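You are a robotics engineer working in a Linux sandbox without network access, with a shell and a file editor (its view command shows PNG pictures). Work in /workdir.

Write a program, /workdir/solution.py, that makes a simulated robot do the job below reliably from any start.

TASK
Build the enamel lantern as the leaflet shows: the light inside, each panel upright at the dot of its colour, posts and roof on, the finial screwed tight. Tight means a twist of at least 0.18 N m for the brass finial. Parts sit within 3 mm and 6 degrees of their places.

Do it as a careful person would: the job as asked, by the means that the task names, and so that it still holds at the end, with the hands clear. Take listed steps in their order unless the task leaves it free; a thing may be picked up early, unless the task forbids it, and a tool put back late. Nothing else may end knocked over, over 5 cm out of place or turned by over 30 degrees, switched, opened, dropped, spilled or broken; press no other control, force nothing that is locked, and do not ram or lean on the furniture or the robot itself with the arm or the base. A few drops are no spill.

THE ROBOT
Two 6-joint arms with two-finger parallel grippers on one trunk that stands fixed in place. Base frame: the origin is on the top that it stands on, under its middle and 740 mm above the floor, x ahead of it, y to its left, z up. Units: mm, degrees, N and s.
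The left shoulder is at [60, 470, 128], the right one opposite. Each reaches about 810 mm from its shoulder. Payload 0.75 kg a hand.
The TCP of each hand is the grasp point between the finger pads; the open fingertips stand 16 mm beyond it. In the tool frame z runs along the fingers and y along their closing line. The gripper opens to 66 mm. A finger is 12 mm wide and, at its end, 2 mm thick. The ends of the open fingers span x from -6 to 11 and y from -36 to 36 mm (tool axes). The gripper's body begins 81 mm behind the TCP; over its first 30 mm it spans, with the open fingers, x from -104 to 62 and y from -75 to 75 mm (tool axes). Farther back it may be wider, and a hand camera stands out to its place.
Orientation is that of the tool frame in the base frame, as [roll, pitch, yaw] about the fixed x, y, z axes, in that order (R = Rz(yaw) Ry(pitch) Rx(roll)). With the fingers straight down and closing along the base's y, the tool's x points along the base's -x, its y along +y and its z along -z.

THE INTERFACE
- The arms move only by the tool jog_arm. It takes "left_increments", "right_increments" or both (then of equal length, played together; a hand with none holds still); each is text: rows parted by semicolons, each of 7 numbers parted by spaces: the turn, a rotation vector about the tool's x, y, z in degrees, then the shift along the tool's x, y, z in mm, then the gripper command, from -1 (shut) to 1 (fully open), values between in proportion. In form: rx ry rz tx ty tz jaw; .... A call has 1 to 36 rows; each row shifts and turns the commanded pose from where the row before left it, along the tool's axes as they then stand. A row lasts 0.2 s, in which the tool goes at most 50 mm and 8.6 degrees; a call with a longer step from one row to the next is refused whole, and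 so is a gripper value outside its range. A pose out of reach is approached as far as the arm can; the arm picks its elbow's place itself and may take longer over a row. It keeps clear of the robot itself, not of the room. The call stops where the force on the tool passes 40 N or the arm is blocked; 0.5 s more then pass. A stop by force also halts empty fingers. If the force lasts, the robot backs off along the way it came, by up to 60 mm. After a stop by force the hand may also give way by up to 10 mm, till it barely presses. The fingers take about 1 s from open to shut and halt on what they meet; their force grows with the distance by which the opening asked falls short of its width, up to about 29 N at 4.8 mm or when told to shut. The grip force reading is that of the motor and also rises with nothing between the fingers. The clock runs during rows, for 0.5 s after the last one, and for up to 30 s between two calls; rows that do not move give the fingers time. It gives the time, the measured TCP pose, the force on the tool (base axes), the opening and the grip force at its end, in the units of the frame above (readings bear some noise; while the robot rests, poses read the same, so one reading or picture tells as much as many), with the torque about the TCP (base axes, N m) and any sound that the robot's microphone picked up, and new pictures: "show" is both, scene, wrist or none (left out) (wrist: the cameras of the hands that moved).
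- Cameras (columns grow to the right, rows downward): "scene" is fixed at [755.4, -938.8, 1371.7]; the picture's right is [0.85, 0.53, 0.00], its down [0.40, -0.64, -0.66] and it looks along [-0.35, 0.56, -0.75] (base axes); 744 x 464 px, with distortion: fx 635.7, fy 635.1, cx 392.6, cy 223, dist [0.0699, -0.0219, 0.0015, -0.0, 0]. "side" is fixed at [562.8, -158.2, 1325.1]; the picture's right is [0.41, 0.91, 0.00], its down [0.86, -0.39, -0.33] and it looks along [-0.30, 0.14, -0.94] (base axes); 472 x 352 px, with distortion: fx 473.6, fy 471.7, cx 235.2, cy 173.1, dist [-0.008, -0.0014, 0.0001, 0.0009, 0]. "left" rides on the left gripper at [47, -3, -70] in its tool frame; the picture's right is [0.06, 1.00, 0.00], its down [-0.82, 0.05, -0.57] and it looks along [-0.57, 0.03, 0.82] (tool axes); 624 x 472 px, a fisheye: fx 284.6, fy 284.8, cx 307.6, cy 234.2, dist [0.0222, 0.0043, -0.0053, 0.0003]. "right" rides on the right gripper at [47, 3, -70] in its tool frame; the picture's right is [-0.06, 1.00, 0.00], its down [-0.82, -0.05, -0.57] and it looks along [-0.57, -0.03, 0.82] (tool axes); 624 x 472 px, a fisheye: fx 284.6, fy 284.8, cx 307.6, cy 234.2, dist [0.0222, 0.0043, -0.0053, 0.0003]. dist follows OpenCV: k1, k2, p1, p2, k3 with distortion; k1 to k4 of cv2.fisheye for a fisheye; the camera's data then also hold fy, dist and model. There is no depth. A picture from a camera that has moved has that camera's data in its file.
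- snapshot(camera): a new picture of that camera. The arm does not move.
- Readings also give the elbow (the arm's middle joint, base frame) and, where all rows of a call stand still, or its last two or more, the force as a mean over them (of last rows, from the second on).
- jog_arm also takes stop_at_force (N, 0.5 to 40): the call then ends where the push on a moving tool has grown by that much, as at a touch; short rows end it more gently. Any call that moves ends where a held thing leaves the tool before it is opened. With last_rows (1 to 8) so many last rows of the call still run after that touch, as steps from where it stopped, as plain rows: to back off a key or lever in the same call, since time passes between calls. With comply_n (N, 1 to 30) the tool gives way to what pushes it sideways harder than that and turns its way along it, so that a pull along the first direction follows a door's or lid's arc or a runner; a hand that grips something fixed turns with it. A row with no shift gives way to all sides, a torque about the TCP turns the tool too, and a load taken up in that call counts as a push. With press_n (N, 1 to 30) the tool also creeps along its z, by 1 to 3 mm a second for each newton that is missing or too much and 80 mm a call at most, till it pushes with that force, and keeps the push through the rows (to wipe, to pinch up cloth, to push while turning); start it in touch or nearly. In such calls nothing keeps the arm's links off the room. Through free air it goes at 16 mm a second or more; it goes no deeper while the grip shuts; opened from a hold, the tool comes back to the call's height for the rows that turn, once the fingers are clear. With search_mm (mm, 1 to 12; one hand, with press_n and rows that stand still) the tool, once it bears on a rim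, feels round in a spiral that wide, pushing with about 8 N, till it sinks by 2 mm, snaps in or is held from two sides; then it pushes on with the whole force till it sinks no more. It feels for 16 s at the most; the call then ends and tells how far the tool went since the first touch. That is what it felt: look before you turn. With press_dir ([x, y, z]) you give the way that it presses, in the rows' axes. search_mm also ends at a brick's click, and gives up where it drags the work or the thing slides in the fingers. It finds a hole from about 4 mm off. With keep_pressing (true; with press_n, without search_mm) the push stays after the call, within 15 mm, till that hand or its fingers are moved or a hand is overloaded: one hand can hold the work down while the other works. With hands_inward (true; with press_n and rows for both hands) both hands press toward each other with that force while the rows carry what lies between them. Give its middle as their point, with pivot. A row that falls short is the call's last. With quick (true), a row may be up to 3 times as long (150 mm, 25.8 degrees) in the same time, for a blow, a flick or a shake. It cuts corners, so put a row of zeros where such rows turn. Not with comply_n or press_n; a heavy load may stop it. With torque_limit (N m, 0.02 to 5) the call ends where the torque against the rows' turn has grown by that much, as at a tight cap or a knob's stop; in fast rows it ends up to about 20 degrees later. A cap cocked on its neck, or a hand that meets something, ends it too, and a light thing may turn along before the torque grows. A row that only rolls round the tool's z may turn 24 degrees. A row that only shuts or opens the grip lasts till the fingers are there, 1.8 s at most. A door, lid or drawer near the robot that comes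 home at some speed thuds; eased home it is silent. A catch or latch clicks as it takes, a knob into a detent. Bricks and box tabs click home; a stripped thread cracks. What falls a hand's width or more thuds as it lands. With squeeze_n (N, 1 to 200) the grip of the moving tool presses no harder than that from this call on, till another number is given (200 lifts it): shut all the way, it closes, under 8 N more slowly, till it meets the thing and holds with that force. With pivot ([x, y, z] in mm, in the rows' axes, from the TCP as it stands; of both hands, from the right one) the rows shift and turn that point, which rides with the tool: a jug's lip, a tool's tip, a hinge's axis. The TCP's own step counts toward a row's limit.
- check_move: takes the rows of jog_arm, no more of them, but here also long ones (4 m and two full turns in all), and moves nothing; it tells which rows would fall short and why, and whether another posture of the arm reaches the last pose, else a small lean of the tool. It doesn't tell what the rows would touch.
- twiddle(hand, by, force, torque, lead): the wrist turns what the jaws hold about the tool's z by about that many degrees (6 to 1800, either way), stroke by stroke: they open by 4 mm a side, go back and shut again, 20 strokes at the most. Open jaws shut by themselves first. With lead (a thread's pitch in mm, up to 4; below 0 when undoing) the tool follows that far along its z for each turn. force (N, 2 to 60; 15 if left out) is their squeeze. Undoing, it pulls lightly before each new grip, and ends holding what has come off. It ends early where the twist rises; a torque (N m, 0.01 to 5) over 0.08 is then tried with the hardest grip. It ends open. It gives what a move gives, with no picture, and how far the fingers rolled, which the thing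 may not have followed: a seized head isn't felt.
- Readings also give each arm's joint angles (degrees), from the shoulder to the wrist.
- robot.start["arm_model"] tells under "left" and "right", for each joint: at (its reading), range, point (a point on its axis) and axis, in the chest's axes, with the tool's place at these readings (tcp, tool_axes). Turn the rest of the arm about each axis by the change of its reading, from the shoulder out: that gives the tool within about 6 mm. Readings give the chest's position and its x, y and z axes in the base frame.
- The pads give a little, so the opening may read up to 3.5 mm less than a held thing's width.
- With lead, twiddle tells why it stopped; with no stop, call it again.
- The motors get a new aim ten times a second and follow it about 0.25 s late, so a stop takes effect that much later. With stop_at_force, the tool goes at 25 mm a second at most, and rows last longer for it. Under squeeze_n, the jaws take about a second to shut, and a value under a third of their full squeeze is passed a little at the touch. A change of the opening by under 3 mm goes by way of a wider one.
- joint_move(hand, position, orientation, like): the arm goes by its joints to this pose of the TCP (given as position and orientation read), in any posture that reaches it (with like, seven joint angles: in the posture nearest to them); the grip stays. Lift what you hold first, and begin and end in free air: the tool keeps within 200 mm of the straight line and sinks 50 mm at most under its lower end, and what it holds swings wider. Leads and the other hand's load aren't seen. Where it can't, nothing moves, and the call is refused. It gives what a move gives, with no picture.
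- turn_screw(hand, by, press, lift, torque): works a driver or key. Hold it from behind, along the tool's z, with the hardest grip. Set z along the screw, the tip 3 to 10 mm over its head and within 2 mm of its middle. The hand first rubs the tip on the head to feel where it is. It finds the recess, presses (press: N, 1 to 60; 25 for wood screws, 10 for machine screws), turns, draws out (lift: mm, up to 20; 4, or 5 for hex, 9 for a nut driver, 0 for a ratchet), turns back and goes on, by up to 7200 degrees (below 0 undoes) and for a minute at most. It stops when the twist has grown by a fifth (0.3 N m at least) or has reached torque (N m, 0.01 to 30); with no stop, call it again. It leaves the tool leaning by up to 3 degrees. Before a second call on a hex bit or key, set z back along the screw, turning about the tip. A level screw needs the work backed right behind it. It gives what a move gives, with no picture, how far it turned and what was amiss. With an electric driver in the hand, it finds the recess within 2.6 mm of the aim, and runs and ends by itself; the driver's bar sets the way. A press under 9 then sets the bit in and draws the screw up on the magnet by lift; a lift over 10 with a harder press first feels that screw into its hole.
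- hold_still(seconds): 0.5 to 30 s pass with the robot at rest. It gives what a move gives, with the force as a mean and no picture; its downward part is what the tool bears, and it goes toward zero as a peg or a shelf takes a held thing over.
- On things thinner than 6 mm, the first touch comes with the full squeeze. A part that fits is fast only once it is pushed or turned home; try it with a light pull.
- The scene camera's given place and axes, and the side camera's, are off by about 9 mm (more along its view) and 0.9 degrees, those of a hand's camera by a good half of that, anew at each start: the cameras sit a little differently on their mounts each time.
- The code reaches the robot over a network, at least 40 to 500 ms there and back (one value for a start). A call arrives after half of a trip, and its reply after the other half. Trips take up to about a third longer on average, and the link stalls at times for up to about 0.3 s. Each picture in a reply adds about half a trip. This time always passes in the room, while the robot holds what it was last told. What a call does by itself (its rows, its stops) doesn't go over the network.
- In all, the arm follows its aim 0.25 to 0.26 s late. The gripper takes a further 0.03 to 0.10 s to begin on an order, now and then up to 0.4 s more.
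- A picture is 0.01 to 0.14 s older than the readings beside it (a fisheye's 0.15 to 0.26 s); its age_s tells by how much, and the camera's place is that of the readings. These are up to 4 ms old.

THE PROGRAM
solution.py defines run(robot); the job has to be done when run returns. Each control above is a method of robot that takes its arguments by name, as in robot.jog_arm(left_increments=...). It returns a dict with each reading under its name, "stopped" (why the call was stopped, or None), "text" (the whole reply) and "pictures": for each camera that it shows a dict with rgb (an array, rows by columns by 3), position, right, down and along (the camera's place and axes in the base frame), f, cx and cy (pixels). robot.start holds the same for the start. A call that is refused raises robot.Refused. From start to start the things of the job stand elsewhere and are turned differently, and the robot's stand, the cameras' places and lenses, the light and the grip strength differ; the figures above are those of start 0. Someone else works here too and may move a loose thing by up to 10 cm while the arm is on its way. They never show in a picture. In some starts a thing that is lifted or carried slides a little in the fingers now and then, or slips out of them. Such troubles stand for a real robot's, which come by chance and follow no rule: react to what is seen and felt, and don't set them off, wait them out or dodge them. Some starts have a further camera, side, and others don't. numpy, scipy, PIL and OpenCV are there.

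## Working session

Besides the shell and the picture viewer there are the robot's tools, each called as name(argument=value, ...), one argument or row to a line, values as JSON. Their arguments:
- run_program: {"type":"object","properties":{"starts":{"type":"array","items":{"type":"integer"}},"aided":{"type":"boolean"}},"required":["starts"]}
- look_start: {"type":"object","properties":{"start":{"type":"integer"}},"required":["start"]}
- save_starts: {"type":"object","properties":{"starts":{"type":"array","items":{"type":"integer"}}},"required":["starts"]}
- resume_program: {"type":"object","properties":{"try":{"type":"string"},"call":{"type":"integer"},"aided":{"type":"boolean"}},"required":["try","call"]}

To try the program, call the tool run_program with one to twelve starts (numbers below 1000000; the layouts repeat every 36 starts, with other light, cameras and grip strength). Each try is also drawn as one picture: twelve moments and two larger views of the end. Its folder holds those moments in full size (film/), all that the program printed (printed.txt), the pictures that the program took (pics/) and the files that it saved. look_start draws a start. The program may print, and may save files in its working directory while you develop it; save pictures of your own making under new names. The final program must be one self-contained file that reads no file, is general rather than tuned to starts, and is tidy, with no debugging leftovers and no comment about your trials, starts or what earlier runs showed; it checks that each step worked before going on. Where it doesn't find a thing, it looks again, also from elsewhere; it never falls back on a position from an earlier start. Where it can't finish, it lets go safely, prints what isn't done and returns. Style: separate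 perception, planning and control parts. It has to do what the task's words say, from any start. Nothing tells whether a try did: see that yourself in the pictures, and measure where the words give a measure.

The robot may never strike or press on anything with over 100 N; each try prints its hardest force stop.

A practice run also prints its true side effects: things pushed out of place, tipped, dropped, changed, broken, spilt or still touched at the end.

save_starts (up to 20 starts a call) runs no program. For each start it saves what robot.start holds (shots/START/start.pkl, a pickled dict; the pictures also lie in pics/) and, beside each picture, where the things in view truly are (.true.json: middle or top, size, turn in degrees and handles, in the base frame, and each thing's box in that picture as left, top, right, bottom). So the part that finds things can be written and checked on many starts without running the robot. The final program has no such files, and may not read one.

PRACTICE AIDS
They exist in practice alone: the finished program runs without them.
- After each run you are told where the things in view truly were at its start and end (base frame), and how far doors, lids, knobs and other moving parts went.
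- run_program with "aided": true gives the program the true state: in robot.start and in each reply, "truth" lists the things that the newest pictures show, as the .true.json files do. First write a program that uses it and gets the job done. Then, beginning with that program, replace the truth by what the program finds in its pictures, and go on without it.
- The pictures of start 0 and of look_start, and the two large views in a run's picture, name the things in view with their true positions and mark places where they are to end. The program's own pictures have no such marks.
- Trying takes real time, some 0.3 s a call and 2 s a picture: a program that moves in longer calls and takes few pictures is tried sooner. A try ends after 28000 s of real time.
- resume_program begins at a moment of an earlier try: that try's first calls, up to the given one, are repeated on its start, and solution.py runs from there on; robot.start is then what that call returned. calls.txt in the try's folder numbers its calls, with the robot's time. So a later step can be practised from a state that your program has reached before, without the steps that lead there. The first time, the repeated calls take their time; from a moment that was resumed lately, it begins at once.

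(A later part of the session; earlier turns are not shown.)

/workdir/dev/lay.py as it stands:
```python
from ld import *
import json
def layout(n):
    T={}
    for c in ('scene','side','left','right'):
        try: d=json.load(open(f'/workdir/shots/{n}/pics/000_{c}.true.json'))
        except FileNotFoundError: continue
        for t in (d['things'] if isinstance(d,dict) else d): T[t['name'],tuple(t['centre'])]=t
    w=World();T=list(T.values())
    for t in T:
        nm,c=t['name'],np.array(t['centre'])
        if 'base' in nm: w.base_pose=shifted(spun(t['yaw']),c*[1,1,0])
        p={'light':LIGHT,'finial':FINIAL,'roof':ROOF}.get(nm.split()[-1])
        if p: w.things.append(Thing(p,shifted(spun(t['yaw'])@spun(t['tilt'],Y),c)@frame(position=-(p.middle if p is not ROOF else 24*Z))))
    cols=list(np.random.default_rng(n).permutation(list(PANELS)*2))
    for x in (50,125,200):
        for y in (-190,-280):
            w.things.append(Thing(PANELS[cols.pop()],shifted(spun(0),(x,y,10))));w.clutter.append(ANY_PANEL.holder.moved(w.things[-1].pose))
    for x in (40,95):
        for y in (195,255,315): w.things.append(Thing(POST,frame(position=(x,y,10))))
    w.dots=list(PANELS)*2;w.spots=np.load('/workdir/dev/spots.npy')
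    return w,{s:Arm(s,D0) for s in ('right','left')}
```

```bash
cd /workdir/dev; cat t52.py
```

```text
from lay import *
import sys
cv2.setNumThreads(1)
def park(a): return a.joints(frame(tool_rotation(60*a.sign),(300,-430*a.sign,260)))
for n in map(int,sys.argv[1:]):
    w,A=layout(n);out=[];t0=time.time();at={s:park(a) for s,a in A.items()}
    w.clutter+=[POST.holder.moved(t.pose) for t in w.loose(POST)]
    def go(s,r,q,tag):
        if q is None or not r.any_route(at[s],q): out.append(f'NOROUTE-{tag}')
        if q is not None: at[s]=q
    def views(tag,s,*a,**k):
        r=Router(A[s],w.obstacles(),66);V=viewpoints(r,at[s],*a,**k)
        if len(V)<a[2]: out.append(f'FEW-{tag}-{s}')
        for q in V: go(s,r,q,tag)
        return V
    try:
      for part,seat in leaflet_steps(w,A):
        way=way_in(part,w.base_pose@seat)
        if part is ROOF or part is POST and not w.fitted(Post):
            for s in A: views('audit',s,carry(w.base_pose,85*Z),250,3,leans=(-35,-20),rolls=(-10,0,10))
            for p in w.fitted(Panel):
                if all(plan_straddle(a,w,p)[1] is None for a in A.values()): out.append('NOSTRADDLE')
        if part in (LIGHT,FINIAL):
            t=w.loose(part)[0];views('insp','right',t.middle,185,3,leans=(-25,0,20),rolls=(-25,0,25))
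        if part is FINIAL:
            for s in A: views('sides',s,carry(w.base_pose,85*Z),250,3,leans=(-35,-20),rolls=(-10,0,10))
        for k in range(3):
            p=plan_fetch(A.values(),w,w.loose(part),way);a=A[p.side];t=p.thing
            out.append(part.name[:2]+p.side[0].upper()+str(round(angle_between(p.hold[:3,2],-Z)))+('' if p.way is way else '*'))
            go(p.side,Router(a,w.obstacles(),part.opening),a.joints(way_down(t.pose@p.hold)[0]),'pick')
            t.pose=p.way[-1]@p.spin;at[p.side]=a.joints(shifted(t.pose@p.hold,part.run_up*Z),-3)
            if at[p.side] is None: out.append('NORISE');at[p.side]=a.joints(t.pose@p.hold)
            if p.way is way: w.set_seat(t,w.base_pose@seat@p.spin);break
      out.append(str(wrist_range(a,t.pose@p.hold)))
      for s in A: go(s,Router(A[s],w.obstacles(),46),park(A[s]),'park')
    except Trouble as e: out.append(f'TROUBLE {e}')
    print(n,round(time.time()-t0),' '.join(out),flush=True)
```

```bash
cd /workdir/dev; sed -i "s/if all(plan_straddle(a,w,p)\[1\] is None for a in A.values()): out.append('NOSTRADDLE')/plan_approach(list(A.values()),w,p,way_down(p.pose),Panel.STRADDLES,42)/" t52.py; (python3 t52.py $(seq 0 17) > o1.txt 2>&1 &) ; timeout 560 python3 t52.py $(seq 18 35) > o2.txt 2>&1; sleep 5; cat o1.txt o2.txt | sed -E 's/ (ye|bl|te)R[0-9]+//g; s/ poL(25|15|35)( |$)/ /g; s/ poL(25|15|35)( |$)/ /g; s/ poL(25|15|35)( |$)/ /g' | cut -c1-170
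```

```text
0 22 liR50 roL15 fiR0 (-160, 160)
1 25 liR50 roL0 fiR42* fiL0 (-160, 160)
2 25 liR50 roL15 fiR0* fiL0 (-160, 160)
3 40 liR50 roL15 fiR125* fiR42* fiR0 (-160, 160)
4 23 liR50 roL15 fiR0 (-160, 160)
5 37 liR50 roL15 fiR58* fiR0 (-160, 160)
6 25 liR50 roL15 fiR0 (-160, 160)
7 26 liR50 roL0 fiR42* fiR0 (-160, 160)
8 28 liR50 roL15 fiR0 (-160, 160)
9 25 liR50 roL15 fiR25* fiL0 (-160, 160)
10 25 liR50 roL0 fiR0 (-160, 160)
11 24 liR50 roL15 fiR0 (-160, 160)
12 25 liR50 roL15 fiR0* fiL0 (-160, 160)
13 24 liR50 roL15 fiR0 (-160, 160)
14 24 liR50 roL15 fiR0 (-160, 160)
15 26 liR50 roL15 fiR0 (-160, 160)
16 33 liR90* liR50 roL15 fiR0 (-160, 160)
17 28 liR50 roL15 fiR0 (-160, 160)
18 26 liR50 roL15 fiR0 (-160, 160)
19 27 liR50 roL0 fiR42* fiR0 (-160, 160)
20 26 liR50 roL15 fiR25* fiR0 (-160, 160)
21 30 liR50 poL0 roL15 fiR0 (-80, 160)
22 27 liR50 roL15 fiR0* fiL0 (-160, 160)
23 23 liR50 roL15 fiR0 (-160, 160)
24 26 liR50 roL15 fiR0* fiL0 (-160, 160)
25 29 liR45 poL0 roL0 fiR0 (-80, 160)
26 29 liR45 roL15 fiR25* fiR0 (-160, 160)
27 27 liR45 roL15 fiR0 (-160, 160)
28 34 liR90* liR50 roL15 fiR0 (-160, 160)
29 25 liR50 roL15 fiR52* fiR0 (-160, 160)
30 26 liR50 roL15 fiR0* fiL0 (-160, 160)
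31 25 liR50 roL15 fiR0 (-160, 160)
32 49 liR50 roL15 fiR125* fiR42* fiR0 (-160, 160)
33 27 liR50 roL15 fiR0 (-160, 160)
34 29 liR45 roL15 fiR0 (-160, 160)
35 45 liR45 roL15 fiR90* fiR42* fiR0 (-160, 160)
```

run_program(
  starts=[108,112,114,115,116,117,119,120,121,122,123,125],
  aided=true,
)

```text
start 108: the program ran to its end; ended at 1582 s after 355 calls; force stops 0; side effects: none; picture: runs/036_start108/film.png
truly, at the start (base frame, mm): lantern base middle [252.0, 6.0, 94.0], turned -56.0 degrees; blue crane panel middle [200.0, -280.0, 67.0], turned 90.0 degrees; teal pine panel middle [125.0, -190.0, 67.0], turned 90.0 degrees; yellow blossom panel middle [50.0, -280.0, 67.0], turned 90.0 degrees; blue crane panel middle [50.0, -190.0, 67.0], turned 90.0 degrees; teal pine panel middle [200.0, -190.0, 67.0], turned 90.0 degrees; yellow blossom panel middle [125.0, -280.0, 67.0], turned 90.0 degrees; red lantern post middle [95.0, 195.0, 63.0], turned 90.0 degrees; red lantern post middle [95.0, 255.0, 63.0], turned 90.0 degrees; red lantern post middle [95.0, 315.0, 63.0], turned 90.0 degrees; red lantern post middle [40.0, 195.0, 63.0], turned 90.0 degrees; red lantern post middle [40.0, 255.0, 63.0], turned 90.0 degrees; red lantern post middle [40.0, 315.0, 63.0], turned 90.0 degrees; cream ring light middle [326.0, -335.0, 23.0], turned 49.0 degrees; green lantern roof middle [238.0, 249.0, 34.0], turned -3.0 degrees; brass finial middle [344.0, -213.0, 20.0], turned -120.0 degrees
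truly, at the end (base frame, mm): lantern base middle [252.0, 5.0, 94.0], turned -56.0 degrees; blue crane panel middle [201.0, 31.0, 75.0], turned -116.0 degrees; teal pine panel middle [205.0, -27.0, 75.0], turned -56.0 degrees; yellow blossom panel middle [255.0, -52.0, 75.0], turned 4.0 degrees; blue crane panel middle [303.0, -19.0, 75.0], turned 64.0 degrees; teal pine panel middle [299.0, 38.0, 75.0], turned 125.0 degrees; yellow blossom panel middle [247.0, 62.0, 75.0], turned 5.0 degrees; red lantern post middle [317.0, 10.0, 83.0], turned 5.0 degrees; red lantern post middle [223.0, -54.0, 83.0], turned -96.0 degrees; red lantern post middle [186.0, 1.0, 83.0], turned -176.0 degrees; red lantern post middle [289.0, -49.0, 83.0], turned 155.0 degrees; red lantern post middle [280.0, 65.0, 82.0], turned -101.0 degrees; red lantern post middle [214.0, 60.0, 83.0], turned 155.0 degrees; cream ring light middle [252.0, 6.0, 37.0], turned -78.0 degrees; green lantern roof middle [252.0, 5.0, 151.0], turned -176.0 degrees; brass finial middle [252.0, 5.0, 194.0], turned 44.0 degrees
The lantern is built; its finial took a twist of 0.29 N m.

start 112: the program ran to its end; ended at 1711 s after 420 calls; force stops 0; side effects: none; picture: runs/036_start112/film.png
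truly, at the start (base frame, mm): lantern base middle [278.0, -9.0, 94.0], turned 65.0 degrees; blue crane panel middle [200.0, -280.0, 67.0], turned 90.0 degrees; teal pine panel middle [125.0, -190.0, 67.0], turned 90.0 degrees; yellow blossom panel middle [50.0, -280.0, 67.0], turned 90.0 degrees; blue crane panel middle [50.0, -190.0, 67.0], turned 90.0 degrees; teal pine panel middle [200.0, -190.0, 67.0], turned 90.0 degrees; yellow blossom panel middle [125.0, -280.0, 67.0], turned 90.0 degrees; red lantern post middle [95.0, 195.0, 63.0], turned 90.0 degrees; red lantern post middle [95.0, 255.0, 63.0], turned 90.0 degrees; red lantern post middle [95.0, 315.0, 63.0], turned 90.0 degrees; red lantern post middle [40.0, 195.0, 63.0], turned 90.0 degrees; red lantern post middle [40.0, 255.0, 63.0], turned 90.0 degrees; red lantern post middle [40.0, 315.0, 63.0], turned 90.0 degrees; cream ring light middle [296.0, -363.0, 19.0], turned -105.0 degrees; green lantern roof middle [261.0, 280.0, 34.0], turned -5.0 degrees; brass finial middle [296.0, -162.0, 30.0], turned -134.0 degrees
truly, at the end (base frame, mm): lantern base middle [278.0, -6.0, 94.0], turned 57.0 degrees; blue crane panel middle [281.0, 45.0, 75.0], turned 177.0 degrees; teal pine panel middle [230.0, 25.0, 75.0], turned -123.0 degrees; yellow blossom panel middle [227.0, -32.0, 75.0], turned -63.0 degrees; blue crane panel middle [276.0, -63.0, 75.0], turned -3.0 degrees; teal pine panel middle [326.0, -37.0, 75.0], turned 58.0 degrees; yellow blossom panel middle [323.0, 18.0, 75.0], turned -63.0 degrees; red lantern post middle [344.0, -9.0, 82.0], turned -22.0 degrees; red lantern post middle [242.0, -61.0, 83.0], turned 12.0 degrees; red lantern post middle [213.0, -2.0, 82.0], turned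 175.0 degrees; red lantern post middle [308.0, -64.0, 82.0], turned 164.0 degrees; red lantern post middle [314.0, 50.0, 82.0], turned -108.0 degrees; red lantern post middle [248.0, 53.0, 83.0], turned 132.0 degrees; cream ring light middle [279.0, -5.0, 37.0], turned 41.0 degrees; green lantern roof middle [278.0, -5.0, 151.0], turned 116.0 degrees; brass finial middle [278.0, -6.0, 194.0], turned 33.0 degrees
Trying again: the roof does not go all the way in.
The lantern is built; its finial took a twist of 0.27 N m.

start 114: the program ran to its end; ended at 1615 s after 438 calls; force stops 0; side effects: none; picture: runs/036_start114/film.png
truly, at the start (base frame, mm): lantern base middle [222.0, 13.0, 94.0], turned -10.0 degrees; blue crane panel middle [200.0, -280.0, 67.0], turned 90.0 degrees; teal pine panel middle [125.0, -190.0, 67.0], turned 90.0 degrees; yellow blossom panel middle [50.0, -280.0, 67.0], turned 90.0 degrees; blue crane panel middle [50.0, -190.0, 67.0], turned 90.0 degrees; teal pine panel middle [200.0, -190.0, 67.0], turned 90.0 degrees; yellow blossom panel middle [125.0, -280.0, 67.0], turned 90.0 degrees; red lantern post middle [95.0, 195.0, 63.0], turned 90.0 degrees; red lantern post middle [95.0, 255.0, 63.0], turned 90.0 degrees; red lantern post middle [95.0, 315.0, 63.0], turned 90.0 degrees; red lantern post middle [40.0, 195.0, 63.0], turned 90.0 degrees; red lantern post middle [40.0, 255.0, 63.0], turned 90.0 degrees; red lantern post middle [40.0, 315.0, 63.0], turned 90.0 degrees; cream ring light middle [246.0, -259.0, 29.0], turned 144.0 degrees; green lantern roof middle [220.0, 255.0, 34.0], turned 90.0 degrees; brass finial middle [327.0, -126.0, 20.0], turned 134.0 degrees
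truly, at the end (base frame, mm): lantern base middle [223.0, 11.0, 94.0], turned -11.0 degrees; blue crane panel middle [277.0, 31.0, 75.0], turned 109.0 degrees; teal pine panel middle [213.0, -45.0, 75.0], turned 169.0 degrees; yellow blossom panel middle [266.0, -26.0, 75.0], turned 49.0 degrees; blue crane panel middle [169.0, -7.0, 75.0], turned -71.0 degrees; teal pine panel middle [234.0, 67.0, 75.0], turned 170.0 degrees; yellow blossom panel middle [181.0, 49.0, 75.0], turned -131.0 degrees; red lantern post middle [245.0, -51.0, 83.0], turned -41.0 degrees; red lantern post middle [180.0, -39.0, 83.0], turned 34.0 degrees; red lantern post middle [158.0, 23.0, 83.0], turned 169.0 degrees; red lantern post middle [288.0, -1.0, 83.0], turned 170.0 degrees; red lantern post middle [267.0, 61.0, 83.0], turned -116.0 degrees; red lantern post middle [202.0, 74.0, 82.0], turned -41.0 degrees; cream ring light middle [224.0, 11.0, 37.0], turned 75.0 degrees; green lantern roof middle [223.0, 11.0, 151.0], turned -132.0 degrees; brass finial middle [223.0, 11.0, 194.0], turned 162.0 degrees
Trying again: the finial is not where it was.
Trying again: the finial does not go in.
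The lantern is built; its finial took a twist of 0.31 N m.

start 115: the program ran to its end; ended at 1615 s after 350 calls; force stops 1, the hardest at 40 N; side effects: lantern panel4 on the floor; picture: runs/036_start115/film.png
truly, at the start (base frame, mm): lantern base middle [177.0, 24.0, 94.0], turned 100.0 degrees; blue crane panel middle [200.0, -280.0, 67.0], turned 90.0 degrees; teal pine panel middle [125.0, -190.0, 67.0], turned 90.0 degrees; yellow blossom panel middle [50.0, -280.0, 67.0], turned 90.0 degrees; blue crane panel middle [50.0, -190.0, 67.0], turned 90.0 degrees; teal pine panel middle [200.0, -190.0, 67.0], turned 90.0 degrees; yellow blossom panel middle [125.0, -280.0, 67.0], turned 90.0 degrees; red lantern post middle [95.0, 195.0, 63.0], turned 90.0 degrees; red lantern post middle [95.0, 255.0, 63.0], turned 90.0 degrees; red lantern post middle [95.0, 315.0, 63.0], turned 90.0 degrees; red lantern post middle [40.0, 195.0, 63.0], turned 90.0 degrees; red lantern post middle [40.0, 255.0, 63.0], turned 90.0 degrees; red lantern post middle [40.0, 315.0, 63.0], turned 90.0 degrees; cream ring light middle [321.0, -280.0, 25.0], turned 58.0 degrees; green lantern roof middle [243.0, 284.0, 34.0], turned 149.0 degrees; brass finial middle [273.0, -116.0, 13.0], turned -4.0 degrees
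truly, at the end (base frame, mm): lantern base middle [265.0, 47.0, 94.0], turned 100.0 degrees; blue crane panel middle [232.0, 86.0, 75.0], turned -140.0 degrees; teal pine panel middle [318.0, 57.0, 75.0], turned -80.0 degrees; yellow blossom panel middle [50.0, -280.0, 67.0], turned 90.0 degrees; blue crane panel middle [50.0, -190.0, 67.0], turned 90.0 degrees; teal pine panel middle [865.0, 525.0, -737.0], turned -160.0 degrees; yellow blossom panel middle [287.0, 106.0, 75.0], turned 160.0 degrees; red lantern post middle [95.0, 195.0, 63.0], turned 90.0 degrees; red lantern post middle [95.0, 255.0, 63.0], turned 90.0 degrees; red lantern post middle [95.0, 315.0, 63.0], turned 90.0 degrees; red lantern post middle [40.0, 195.0, 63.0], turned 90.0 degrees; red lantern post middle [40.0, 255.0, 63.0], turned 90.0 degrees; red lantern post middle [40.0, 315.0, 63.0], turned 90.0 degrees; cream ring light middle [265.0, 48.0, 37.0], turned -32.0 degrees; green lantern roof middle [243.0, 284.0, 34.0], turned 149.0 degrees; brass finial middle [273.0, -116.0, 13.0], turned -4.0 degrees
Trying again: the right camera does not show the base clearly.
Trying again: the yellow panel does not go all the way in.
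Trying again: the base is nowhere to be seen.
Trying again: the yellow panel cannot be brought there as it is held.
Trying again: a teal panel is gone from the lantern.
Trying again: the right arm stopped in row 23 (right hand): the force on the tool passed its limit at 40 N (the readings are from after the stop); the commanded pose is now the measured one.
Trying again: the base is nowhere to be seen.
Trying again: the teal panel is not where it was.
Trying again: the teal panel is not where it was.
Trying again: the teal panel cannot be brought to its place from where it is.
Trying again: the teal panel cannot be brought to its place from where it is.
The lantern is not finished: the teal panel cannot be brought to its place from where it is.  Not done: fitting a teal panel, fitting a blue panel, fitting a yellow panel, fitting a post, fitting a post, fitting a post, fitting a post, fitting a post, fitting a post, fitting a roof, fitting a finial, tightening the finial.

start 116: the program ran to its end; ended at 1182 s after 300 calls; force stops 0; side effects: none; picture: runs/036_start116/film.png
truly, at the start (base frame, mm): lantern base middle [172.0, 2.0, 94.0], turned 99.0 degrees; blue crane panel middle [208.0, -274.0, 67.0], turned 87.0 degrees; teal pine panel middle [138.0, -180.0, 67.0], turned 87.0 degrees; yellow blossom panel middle [58.0, -266.0, 67.0], turned 87.0 degrees; blue crane panel middle [63.0, -176.0, 67.0], turned 87.0 degrees; teal pine panel middle [213.0, -184.0, 67.0], turned 87.0 degrees; yellow blossom panel middle [133.0, -270.0, 67.0], turned 87.0 degrees; red lantern post middle [95.0, 195.0, 63.0], turned 90.0 degrees; red lantern post middle [95.0, 255.0, 63.0], turned 90.0 degrees; red lantern post middle [95.0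, 315.0, 63.0], turned 90.0 degrees; red lantern post middle [40.0, 195.0, 63.0], turned 90.0 degrees; red lantern post middle [40.0, 255.0, 63.0], turned 90.0 degrees; red lantern post middle [40.0, 315.0, 63.0], turned 90.0 degrees; cream ring light middle [240.0, -357.0, 19.0], turned -2.0 degrees; green lantern roof middle [220.0, 255.0, 34.0], turned 90.0 degrees; brass finial middle [255.0, -157.0, 30.0], turned 82.0 degrees
truly, at the end (base frame, mm): lantern base middle [172.0, 3.0, 94.0], turned 99.0 degrees; blue crane panel middle [135.0, 47.0, 75.0], turned -141.0 degrees; teal pine panel middle [116.0, -7.0, 75.0], turned 99.0 degrees; yellow blossom panel middle [152.0, -50.0, 75.0], turned -21.0 degrees; blue crane panel middle [208.0, -41.0, 75.0], turned 39.0 degrees; teal pine panel middle [228.0, 12.0, 75.0], turned 99.0 degrees; yellow blossom panel middle [193.0, 56.0, 75.0], turned 159.0 degrees; red lantern post middle [234.0, -21.0, 83.0], turned -20.0 degrees; red lantern post middle [121.0, -39.0, 82.0], turned -156.0 degrees; red lantern post middle [110.0, 26.0, 83.0], turned -170.0 degrees; red lantern post middle [182.0, -62.0, 83.0], turned -112.0 degrees; red lantern post middle [223.0, 44.0, 82.0], turned -126.0 degrees; red lantern post middle [162.0, 68.0, 83.0], turned 129.0 degrees; cream ring light middle [172.0, 3.0, 37.0], turned -30.0 degrees; green lantern roof middle [171.0, 2.0, 151.0], turned -141.0 degrees; brass finial middle [172.0, 3.0, 194.0], turned 89.0 degrees
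The lantern is built; its finial took a twist of 0.30 N m.

start 117: the program ran to its end; ended at 490 s after 113 calls; force stops 0; side effects: none; picture: runs/036_start117/film.png
truly, at the start (base frame, mm): lantern base middle [265.0, 29.0, 94.0], turned 90.0 degrees; blue crane panel middle [200.0, -280.0, 67.0], turned 90.0 degrees; teal pine panel middle [125.0, -190.0, 67.0], turned 90.0 degrees; yellow blossom panel middle [50.0, -280.0, 67.0], turned 90.0 degrees; blue crane panel middle [50.0, -190.0, 67.0], turned 90.0 degrees; teal pine panel middle [200.0, -190.0, 67.0], turned 90.0 degrees; yellow blossom panel middle [125.0, -280.0, 67.0], turned 90.0 degrees; red lantern post middle [95.0, 195.0, 63.0], turned 90.0 degrees; red lantern post middle [95.0, 255.0, 63.0], turned 90.0 degrees; red lantern post middle [95.0, 315.0, 63.0], turned 90.0 degrees; red lantern post middle [40.0, 195.0, 63.0], turned 90.0 degrees; red lantern post middle [40.0, 255.0, 63.0], turned 90.0 degrees; red lantern post middle [40.0, 315.0, 63.0], turned 90.0 degrees; cream ring light middle [252.0, -299.0, 29.0], turned 37.0 degrees; green lantern roof middle [220.0, 255.0, 34.0], turned 90.0 degrees; brass finial middle [262.0, -114.0, 20.0], turned -180.0 degrees
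truly, at the end (base frame, mm): lantern base middle [265.0, 29.0, 94.0], turned 90.0 degrees; blue crane panel middle [236.0, 79.0, 75.0], turned 30.0 degrees; teal pine panel middle [125.0, -190.0, 67.0], turned 90.0 degrees; yellow blossom panel middle [50.0, -280.0, 67.0], turned 90.0 degrees; blue crane panel middle [50.0, -190.0, 67.0], turned 90.0 degrees; teal pine panel middle [200.0, -190.0, 67.0], turned 90.0 degrees; yellow blossom panel middle [294.0, 78.0, 75.0], turned 150.0 degrees; red lantern post middle [95.0, 195.0, 63.0], turned 90.0 degrees; red lantern post middle [95.0, 255.0, 63.0], turned 90.0 degrees; red lantern post middle [95.0, 315.0, 63.0], turned 90.0 degrees; red lantern post middle [40.0, 195.0, 63.0], turned 90.0 degrees; red lantern post middle [40.0, 255.0, 63.0], turned 90.0 degrees; red lantern post middle [40.0, 315.0, 63.0], turned 90.0 degrees; cream ring light middle [265.0, 28.0, 37.0], turned -111.0 degrees; green lantern roof middle [220.0, 255.0, 34.0], turned 90.0 degrees; brass finial middle [262.0, -114.0, 20.0], turned -180.0 degrees
Trying again: the teal panel is not where it was.
Trying again: the teal panel is not where it was.
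Trying again: the teal panel is not where it was.
Trying again: the teal panel is not where it was.
The lantern is not finished: the teal panel is not where it was.  Not done: fitting a teal panel, fitting a teal panel, fitting a blue panel, fitting a yellow panel, fitting a post, fitting a post, fitting a post, fitting a post, fitting a post, fitting a post, fitting a roof, fitting a finial, tightening the finial.

start 119: the program ran to its end; ended at 1479 s after 415 calls; force stops 0; side effects: none; picture: runs/036_start119/film.png
truly, at the start (base frame, mm): lantern base middle [223.0, -21.0, 94.0], turned 89.0 degrees; blue crane panel middle [200.0, -280.0, 67.0], turned 90.0 degrees; teal pine panel middle [125.0, -190.0, 67.0], turned 90.0 degrees; yellow blossom panel middle [50.0, -280.0, 67.0], turned 90.0 degrees; blue crane panel middle [50.0, -190.0, 67.0], turned 90.0 degrees; teal pine panel middle [200.0, -190.0, 67.0], turned 90.0 degrees; yellow blossom panel middle [125.0, -280.0, 67.0], turned 90.0 degrees; red lantern post middle [95.0, 195.0, 63.0], turned 90.0 degrees; red lantern post middle [95.0, 255.0, 63.0], turned 90.0 degrees; red lantern post middle [95.0, 315.0, 63.0], turned 90.0 degrees; red lantern post middle [40.0, 195.0, 63.0], turned 90.0 degrees; red lantern post middle [40.0, 255.0, 63.0], turned 90.0 degrees; red lantern post middle [40.0, 315.0, 63.0], turned 90.0 degrees; cream ring light middle [329.0, -293.0, 23.0], turned -121.0 degrees; green lantern roof middle [238.0, 259.0, 34.0], turned 162.0 degrees; brass finial middle [342.0, -199.0, 20.0], turned -15.0 degrees
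truly, at the end (base frame, mm): lantern base middle [223.0, -20.0, 94.0], turned 88.0 degrees; blue crane panel middle [195.0, 30.0, 75.0], turned -152.0 degrees; teal pine panel middle [165.0, -18.0, 75.0], turned -91.0 degrees; yellow blossom panel middle [192.0, -69.0, 75.0], turned -32.0 degrees; blue crane panel middle [251.0, -71.0, 75.0], turned 28.0 degrees; teal pine panel middle [279.0, -22.0, 75.0], turned 88.0 degrees; yellow blossom panel middle [253.0, 28.0, 75.0], turned 148.0 degrees; red lantern post middle [279.0, -56.0, 82.0], turned -18.0 degrees; red lantern post middle [164.0, -52.0, 82.0], turned -152.0 degrees; red lantern post middle [166.0, 14.0, 82.0], turned 179.0 degrees; red lantern post middle [220.0, -86.0, 83.0], turned -122.0 degrees; red lantern post middle [281.0, 10.0, 83.0], turned -107.0 degrees; red lantern post middle [225.0, 46.0, 82.0], turned -64.0 degrees; cream ring light middle [223.0, -20.0, 37.0], turned -107.0 degrees; green lantern roof middle [222.0, -21.0, 151.0], turned -92.0 degrees; brass finial middle [223.0, -20.0, 194.0], turned -16.0 degrees
Trying again: the roof does not go all the way in.
The lantern is built; its finial took a twist of 0.33 N m.

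start 120: the program ran to its end; ended at 313 s after 81 calls; force stops 0; side effects: none; picture: runs/036_start120/film.png
truly, at the start (base frame, mm): lantern base middle [265.0, 9.0, 94.0], turned 135.0 degrees; blue crane panel middle [201.0, -270.0, 67.0], turned 90.0 degrees; teal pine panel middle [127.0, -180.0, 67.0], turned 90.0 degrees; yellow blossom panel middle [51.0, -270.0, 67.0], turned 90.0 degrees; blue crane panel middle [52.0, -180.0, 67.0], turned 90.0 degrees; teal pine panel middle [202.0, -180.0, 67.0], turned 90.0 degrees; yellow blossom panel middle [126.0, -270.0, 67.0], turned 90.0 degrees; red lantern post middle [95.0, 195.0, 63.0], turned 90.0 degrees; red lantern post middle [95.0, 255.0, 63.0], turned 90.0 degrees; red lantern post middle [95.0, 315.0, 63.0], turned 90.0 degrees; red lantern post middle [40.0, 195.0, 63.0], turned 90.0 degrees; red lantern post middle [40.0, 255.0, 63.0], turned 90.0 degrees; red lantern post middle [40.0, 315.0, 63.0], turned 90.0 degrees; cream ring light middle [262.0, -373.0, 19.0], turned -132.0 degrees; green lantern roof middle [235.0, 260.0, 34.0], turned -155.0 degrees; brass finial middle [263.0, -170.0, 30.0], turned -31.0 degrees
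truly, at the end (base frame, mm): lantern base middle [265.0, 9.0, 94.0], turned 135.0 degrees; blue crane panel middle [201.0, -270.0, 67.0], turned 90.0 degrees; teal pine panel middle [127.0, -180.0, 67.0], turned 90.0 degrees; yellow blossom panel middle [51.0, -270.0, 67.0], turned 90.0 degrees; blue crane panel middle [52.0, -180.0, 67.0], turned 90.0 degrees; teal pine panel middle [202.0, -180.0, 67.0], turned 90.0 degrees; yellow blossom panel middle [126.0, -270.0, 67.0], turned 90.0 degrees; red lantern post middle [95.0, 195.0, 63.0], turned 90.0 degrees; red lantern post middle [95.0, 255.0, 63.0], turned 90.0 degrees; red lantern post middle [95.0, 315.0, 63.0], turned 90.0 degrees; red lantern post middle [40.0, 195.0, 63.0], turned 90.0 degrees; red lantern post middle [40.0, 255.0, 63.0], turned 90.0 degrees; red lantern post middle [40.0, 315.0, 63.0], turned 90.0 degrees; cream ring light middle [265.0, 9.0, 37.0], turned 161.0 degrees; green lantern roof middle [235.0, 260.0, 34.0], turned -155.0 degrees; brass finial middle [263.0, -170.0, 30.0], turned -31.0 degrees
Trying again: the teal panel is not where it was.
Trying again: the teal panel is not where it was.
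Trying again: the teal panel is not where it was.
Trying again: the teal panel is not where it was.
The lantern is not finished: the teal panel is not where it was.  Not done: fitting a teal panel, fitting a yellow panel, fitting a blue panel, fitting a blue panel, fitting a yellow panel, fitting a teal panel, fitting a post, fitting a post, fitting a post, fitting a post, fitting a post, fitting a post, fitting a roof, fitting a finial, tightening the finial.

start 121: the program ran to its end; ended at 1488 s after 385 calls; force stops 0; side effects: none; picture: runs/036_start121/film.png
truly, at the start (base frame, mm): lantern base middle [241.0, -7.0, 94.0], turned 94.0 degrees; blue crane panel middle [216.0, -276.0, 67.0], turned 88.0 degrees; teal pine panel middle [144.0, -183.0, 67.0], turned 88.0 degrees; yellow blossom panel middle [66.0, -271.0, 67.0], turned 88.0 degrees; blue crane panel middle [69.0, -181.0, 67.0], turned 88.0 degrees; teal pine panel middle [219.0, -186.0, 67.0], turned 88.0 degrees; yellow blossom panel middle [141.0, -273.0, 67.0], turned 88.0 degrees; red lantern post middle [95.0, 195.0, 63.0], turned 90.0 degrees; red lantern post middle [95.0, 255.0, 63.0], turned 90.0 degrees; red lantern post middle [95.0, 315.0, 63.0], turned 90.0 degrees; red lantern post middle [40.0, 195.0, 63.0], turned 90.0 degrees; red lantern post middle [40.0, 255.0, 63.0], turned 90.0 degrees; red lantern post middle [40.0, 315.0, 63.0], turned 90.0 degrees; cream ring light middle [267.0, -318.0, 29.0], turned 3.0 degrees; green lantern roof middle [220.0, 255.0, 34.0], turned 90.0 degrees; brass finial middle [260.0, -155.0, 30.0], turned -144.0 degrees
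truly, at the end (base frame, mm): lantern base middle [241.0, -7.0, 94.0], turned 94.0 degrees; blue crane panel middle [208.0, 40.0, 75.0], turned -146.0 degrees; teal pine panel middle [184.0, -10.0, 75.0], turned -87.0 degrees; yellow blossom panel middle [215.0, -59.0, 75.0], turned -26.0 degrees; blue crane panel middle [272.0, -55.0, 75.0], turned -147.0 degrees; teal pine panel middle [298.0, -4.0, 75.0], turned 94.0 degrees; yellow blossom panel middle [266.0, 44.0, 75.0], turned 154.0 degrees; red lantern post middle [245.0, -73.0, 83.0], turned 61.0 degrees; red lantern post middle [186.0, -44.0, 83.0], turned -163.0 degrees; red lantern post middle [182.0, 22.0, 83.0], turned 151.0 degrees; red lantern post middle [300.0, -36.0, 83.0], turned 167.0 degrees; red lantern post middle [296.0, 30.0, 83.0], turned -132.0 degrees; red lantern post middle [237.0, 58.0, 82.0], turned -63.0 degrees; cream ring light middle [241.0, -8.0, 37.0], turned -36.0 degrees; green lantern roof middle [240.0, -7.0, 151.0], turned -146.0 degrees; brass finial middle [241.0, -7.0, 194.0], turned -42.0 degrees
Trying again: the finial is not where it was.
The lantern is built; its finial took a twist of 0.28 N m.

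start 122: the program ran to its end; ended at 1385 s after 337 calls; force stops 0; side effects: none; picture: runs/036_start122/film.png
truly, at the start (base frame, mm): lantern base middle [262.0, -8.0, 94.0], turned -50.0 degrees; blue crane panel middle [200.0, -280.0, 67.0], turned 90.0 degrees; teal pine panel middle [125.0, -190.0, 67.0], turned 90.0 degrees; yellow blossom panel middle [50.0, -280.0, 67.0], turned 90.0 degrees; blue crane panel middle [50.0, -190.0, 67.0], turned 90.0 degrees; teal pine panel middle [200.0, -190.0, 67.0], turned 90.0 degrees; yellow blossom panel middle [125.0, -280.0, 67.0], turned 90.0 degrees; red lantern post middle [95.0, 195.0, 63.0], turned 90.0 degrees; red lantern post middle [95.0, 255.0, 63.0], turned 90.0 degrees; red lantern post middle [95.0, 315.0, 63.0], turned 90.0 degrees; red lantern post middle [40.0, 195.0, 63.0], turned 90.0 degrees; red lantern post middle [40.0, 255.0, 63.0], turned 90.0 degrees; red lantern post middle [40.0, 315.0, 63.0], turned 90.0 degrees; cream ring light middle [333.0, -273.0, 19.0], turned 101.0 degrees; green lantern roof middle [220.0, 255.0, 34.0], turned 90.0 degrees; brass finial middle [307.0, -205.0, 30.0], turned -98.0 degrees
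truly, at the end (base frame, mm): lantern base middle [262.0, -11.0, 94.0], turned -52.0 degrees; blue crane panel middle [315.0, -33.0, 75.0], turned 68.0 degrees; teal pine panel middle [217.0, -45.0, 75.0], turned -52.0 degrees; yellow blossom panel middle [270.0, -67.0, 75.0], turned 8.0 degrees; blue crane panel middle [209.0, 10.0, 75.0], turned -111.0 degrees; teal pine panel middle [307.0, 25.0, 75.0], turned -51.0 degrees; yellow blossom panel middle [254.0, 45.0, 75.0], turned -172.0 degrees; red lantern post middle [303.0, -62.0, 83.0], turned 158.0 degrees; red lantern post middle [237.0, -72.0, 82.0], turned -141.0 degrees; red lantern post middle [197.0, -20.0, 82.0], turned -142.0 degrees; red lantern post middle [327.0, -2.0, 83.0], turned -172.0 degrees; red lantern post middle [287.0, 51.0, 82.0], turned -97.0 degrees; red lantern post middle [221.0, 42.0, 83.0], turned 158.0 degrees; cream ring light middle [263.0, -11.0, 37.0], turned -62.0 degrees; green lantern roof middle [263.0, -12.0, 151.0], turned 68.0 degrees; brass finial middle [262.0, -11.0, 194.0], turned -103.0 degrees
The lantern is built; its finial took a twist of 0.28 N m.

start 123: the program ran to its end; ended at 1860 s after 479 calls; force stops 1, the hardest at 41 N; side effects: none; picture: runs/036_start123/film.png
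truly, at the start (base frame, mm): lantern base middle [222.0, 0.0, 94.0], turned 109.0 degrees; blue crane panel middle [200.0, -280.0, 67.0], turned 90.0 degrees; teal pine panel middle [125.0, -190.0, 67.0], turned 90.0 degrees; yellow blossom panel middle [50.0, -280.0, 67.0], turned 90.0 degrees; blue crane panel middle [50.0, -190.0, 67.0], turned 90.0 degrees; teal pine panel middle [200.0, -190.0, 67.0], turned 90.0 degrees; yellow blossom panel middle [125.0, -280.0, 67.0], turned 90.0 degrees; red lantern post middle [95.0, 195.0, 63.0], turned 90.0 degrees; red lantern post middle [95.0, 255.0, 63.0], turned 90.0 degrees; red lantern post middle [95.0, 315.0, 63.0], turned 90.0 degrees; red lantern post middle [40.0, 195.0, 63.0], turned 90.0 degrees; red lantern post middle [40.0, 255.0, 63.0], turned 90.0 degrees; red lantern post middle [40.0, 315.0, 63.0], turned 90.0 degrees; cream ring light middle [303.0, -351.0, 19.0], turned 165.0 degrees; green lantern roof middle [257.0, 245.0, 34.0], turned 23.0 degrees; brass finial middle [346.0, -173.0, 20.0], turned 179.0 degrees
truly, at the end (base frame, mm): lantern base middle [221.0, 0.0, 94.0], turned 108.0 degrees; blue crane panel middle [179.0, 39.0, 75.0], turned -133.0 degrees; teal pine panel middle [167.0, -18.0, 75.0], turned -72.0 degrees; yellow blossom panel middle [209.0, -56.0, 75.0], turned -11.0 degrees; blue crane panel middle [263.0, -38.0, 75.0], turned 48.0 degrees; teal pine panel middle [276.0, 17.0, 75.0], turned 108.0 degrees; yellow blossom panel middle [232.0, 56.0, 75.0], turned 168.0 degrees; red lantern post middle [285.0, -13.0, 83.0], turned -11.0 degrees; red lantern post middle [177.0, -49.0, 83.0], turned 33.0 degrees; red lantern post middle [265.0, 49.0, 82.0], turned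 -131.0 degrees; red lantern post middle [242.0, -63.0, 83.0], turned -100.0 degrees; red lantern post middle [201.0, 63.0, 83.0], turned -77.0 degrees; red lantern post middle [157.0, 13.0, 83.0], turned -162.0 degrees; cream ring light middle [221.0, 0.0, 37.0], turned 95.0 degrees; green lantern roof middle [220.0, 0.0, 151.0], turned 168.0 degrees; brass finial middle [221.0, 0.0, 194.0], turned -177.0 degrees
Trying again: a post is gone from the lantern.
Trying again: the left arm stopped in row 12 (left hand): the force on the tool passed its limit at 41 N (the readings are from after the stop); the commanded pose is now the measured one.
The lantern is built; its finial took a twist of 0.30 N m.

start 125: the program ran to its end; ended at 1781 s after 461 calls; force stops 0; side effects: none; picture: runs/036_start125/film.png
truly, at the start (base frame, mm): lantern base middle [168.0, 2.0, 94.0], turned 97.0 degrees; blue crane panel middle [209.0, -275.0, 67.0], turned 87.0 degrees; teal pine panel middle [138.0, -182.0, 67.0], turned 87.0 degrees; yellow blossom panel middle [59.0, -268.0, 67.0], turned 87.0 degrees; blue crane panel middle [63.0, -178.0, 67.0], turned 87.0 degrees; teal pine panel middle [213.0, -185.0, 67.0], turned 87.0 degrees; yellow blossom panel middle [134.0, -272.0, 67.0], turned 87.0 degrees; red lantern post middle [95.0, 195.0, 63.0], turned 90.0 degrees; red lantern post middle [95.0, 255.0, 63.0], turned 90.0 degrees; red lantern post middle [95.0, 315.0, 63.0], turned 90.0 degrees; red lantern post middle [40.0, 195.0, 63.0], turned 90.0 degrees; red lantern post middle [40.0, 255.0, 63.0], turned 90.0 degrees; red lantern post middle [40.0, 315.0, 63.0], turned 90.0 degrees; cream ring light middle [298.0, -344.0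, 24.0], turned -128.0 degrees; green lantern roof middle [232.0, 237.0, 34.0], turned -93.0 degrees; brass finial middle [310.0, -169.0, 30.0], turned 11.0 degrees
truly, at the end (base frame, mm): lantern base middle [168.0, 2.0, 94.0], turned 95.0 degrees; blue crane panel middle [134.0, 48.0, 75.0], turned -145.0 degrees; teal pine panel middle [111.0, -3.0, 75.0], turned 95.0 degrees; yellow blossom panel middle [143.0, -50.0, 75.0], turned -25.0 degrees; blue crane panel middle [201.0, -46.0, 75.0], turned 35.0 degrees; teal pine panel middle [225.0, 7.0, 75.0], turned 95.0 degrees; yellow blossom panel middle [193.0, 53.0, 75.0], turned 155.0 degrees; red lantern post middle [228.0, -26.0, 83.0], turned -43.0 degrees; red lantern post middle [114.0, -36.0, 82.0], turned -146.0 degrees; red lantern post middle [109.0, 29.0, 82.0], turned -175.0 degrees; red lantern post middle [174.0, -64.0, 82.0], turned -116.0 degrees; red lantern post middle [222.0, 39.0, 83.0], turned -130.0 degrees; red lantern post middle [163.0, 67.0, 83.0], turned 90.0 degrees; cream ring light middle [168.0, 2.0, 37.0], turned 143.0 degrees; green lantern roof middle [168.0, 2.0, 151.0], turned 35.0 degrees; brass finial middle [168.0, 2.0, 194.0], turned 7.0 degrees
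Trying again: a post is gone from the lantern.
The lantern is built; its finial took a twist of 0.32 N m.
```

```bash
cd /workdir; for r in 117 120; do echo == $r; grep -E 'pick teal|inspect|MISHAP' runs/036_start$r/log.txt | sed -E 's/  +/ /g' | cut -c1-140 | head -9; done; echo; grep -h 'pick teal' runs/036*/log.txt runs/031*/log.txt | awk '{printf "%s/%s ", $7,$8}'; echo; cat dev/nv.py
```

```text
== 117
[30 t121 v28] inspect light True [ 252.22 -299.2 29.02] [0. 0. 1.]
[79 t353 v57] pick teal panel -0.06 0.48 [ 0. 0.79 -0.31 -0.54 -0.18 -1.55]
[79 t353 v57] MISHAP the teal panel is not where it was
[85 t378 v62] inspect teal panel True [ 199.58 -190.73 66.21] [0. 0. 1.]
[87 t386 v63] pick teal panel -0.08 0.49 [ 0.04 0.28 0.01 0.22 -0.05 -1.07]
[87 t386 v63] MISHAP the teal panel is not where it was
[93 t410 v68] inspect teal panel True [ 199.95 -190.74 66.08] [-0. 0. 1.]
[95 t419 v69] pick teal panel -0.08 0.48 [ 0.04 0.32 -0.39 -0.18 0.34 -0.65]
[95 t419 v69] MISHAP the teal panel is not where it was
== 120
[30 t110 v28] inspect light True [ 270.19 -371.19 18.24] [ 0. -0. 1.]
[47 t180 v37] pick teal panel -0.1 0.48 [ 0.01 0.06 -0.01 0.85 -0.19 -1.63]
[47 t180 v37] MISHAP the teal panel is not where it was
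[53 t204 v42] inspect teal panel True [ 210.01 -180.92 66.21] [-0.05 0.03 1. ]
[55 t212 v43] pick teal panel 0.03 0.48 [-0.22 0.93 -1.1 -1.56 -0.95 -1.76]
[55 t212 v43] MISHAP the teal panel is not where it was
[61 t236 v48] inspect teal panel True [ 209.99 -180.69 66.03] [-0.05 0.02 1. ]
[63 t244 v49] pick teal panel -0.02 0.45 [-0.17 1.06 -0.88 -1.76 -0.38 -0.07]
[63 t244 v49] MISHAP the teal panel is not where it was

0.77/0.78 0.47/0.67 0.38/0.66 0.3/0.67 0.75/0.76 0.71/0.8 0.77/1.04 0.72/1.04 0.69/0.99 0.03/0.24 0.06/-0.02 0.44/0.64 0.77/0.78 -0.06/0.48 -0.08/0.49 -0.08/0.48 -0.04/0.5 -0.11/0.47 0.39/0.75 0.6/0.82 -0.1/0.48 0.03/0.48 -0.02/0.45 0.1/0.4 -0.02/0.51 0.7/0.69 0.47/0.62 0.53/0.78 0.61/0.78 0.63/0.84 0.35/0.69 0.23/0.64 0.72/0.75 0.57/0.74 0.77/0.81 0.71/0.73 0.49/0.69 0.3/0.69 0.76/0.76 0.67/0.86 0.36/0.73 0.77/0.78 0.38/0.68 0.7/0.72 0.68/0.72 0.47/0.76 0.78/0.76 0.52/0.78 0.77/0.81 0.79/0.64 0.76/0.71 0.71/0.77 0.78/0.76 0.41/0.68 0.75/0.79 0.66/0.78 0.31/0.6 
from ld import *
import sys,os
SH={p.name:p for p in(BASE,LIGHT,FINIAL,POST,ANY_PANEL,ROOF,*PANELS.values())}
def notes(r,i):
    f=rundir(r)+f'/v/{i}.note';return [(SH[n],p) for n,p in pickle.load(open(f,'rb'))] if os.path.exists(f) else []
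def one(r,i,mode='',size=440):
    v=load(r,[i],final=False)[0][i];N=notes(r,i)
    pts=[(E(s,p,v),(0,255,255) if s is BASE else (255,0,255)) for s,p in N] if 'n' not in mode else []
    if 'f' in mode or not N: return draw(v,pts,s=size/472,r=12)
    s,p=N[0];u=v.project(carry(p,s.solids[0].moved(np.eye(4)).outline()));lo,hi=u.min(0),u.max(0);h=max((hi-lo).max()*.58,45)
    if 'b' in mode: lo=hi=v.project(p[:3,3]);h=45
    c=(lo+hi)/2;return draw(v,pts,(c[0]-h,c[1]-h,2*h,2*h),size/(2*h),r=16)
if __name__=='__main__':
    r=sys.argv[1];ims=[];size=440;cols=4
    for a in sys.argv[2:]:
        if a.startswith('s='): size=int(a[2:]);continue
        if a.startswith('c='): cols=int(a[2:]);continue
        if '_' in a: r=a;continue
        ims.append(one(r,int(a.rstrip('fnb')),a.lstrip('0123456789'),size))
    show(ims,min(cols,len(ims)))
```

```bash
cd /workdir; ls; wc -l src/*.py; ls runs | tail -30; cat dev/w.sh; cat dev/nv.py | head -80
```

```text
build.py
dev
pics
runs
shots
solution.py
src
start0
summ.py
summ2.py
   156 src/10_geometry.py
   124 src/20_robot.py
   131 src/30_kit.py
   278 src/35_parts.py
   544 src/40_perception.py
   412 src/50_planning.py
   165 src/60_control.py
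   243 src/70_survey.py
   291 src/80_fitting.py
   167 src/90_job.py
  2511 total
029_start58
030_start43
031_start64
031_start68
031_start71
031_start73
031_start74
031_start75
031_start77
031_start82
031_start88
031_start91
031_start93
031_start94
032_start74
033_start74
034_start74
035_start74
036_start108
036_start112
036_start114
036_start115
036_start116
036_start117
036_start119
036_start120
036_start121
036_start122
036_start123
036_start125
#!/bin/bash
# w.sh run from to [exclude-regex]
awk -v a=$2 -v b=$3 'match($0,/^\[[0-9]+/){n=substr($0,2,RLENGTH-1)+0} n>=a&&n<=b' /workdir/runs/$1/log.txt | grep -vE "${4:-^$}" | sed -E 's/ t[0-9]+ / /; s/array//g; s/  +/ /g; s/\[ /[/g; s/; the commanded.*//' | cut -c1-${5:-150}
from ld import *
import sys,os
SH={p.name:p for p in(BASE,LIGHT,FINIAL,POST,ANY_PANEL,ROOF,*PANELS.values())}
def notes(r,i):
    f=rundir(r)+f'/v/{i}.note';return [(SH[n],p) for n,p in pickle.load(open(f,'rb'))] if os.path.exists(f) else []
def one(r,i,mode='',size=440):
    v=load(r,[i],final=False)[0][i];N=notes(r,i)
    pts=[(E(s,p,v),(0,255,255) if s is BASE else (255,0,255)) for s,p in N] if 'n' not in mode else []
    if 'f' in mode or not N: return draw(v,pts,s=size/472,r=12)
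    s,p=N[0];u=v.project(carry(p,s.solids[0].moved(np.eye(4)).outline()));lo,hi=u.min(0),u.max(0);h=max((hi-lo).max()*.58,45)
    if 'b' in mode: lo=hi=v.project(p[:3,3]);h=45
    c=(lo+hi)/2;return draw(v,pts,(c[0]-h,c[1]-h,2*h,2*h),size/(2*h),r=16)
if __name__=='__main__':
    r=sys.argv[1];ims=[];size=440;cols=4
    for a in sys.argv[2:]:
        if a.startswith('s='): size=int(a[2:]);continue
        if a.startswith('c='): cols=int(a[2:]);continue
        if '_' in a: r=a;continue
        ims.append(one(r,int(a.rstrip('fnb')),a.lstrip('0123456789'),size))
    show(ims,min(cols,len(ims)))
```

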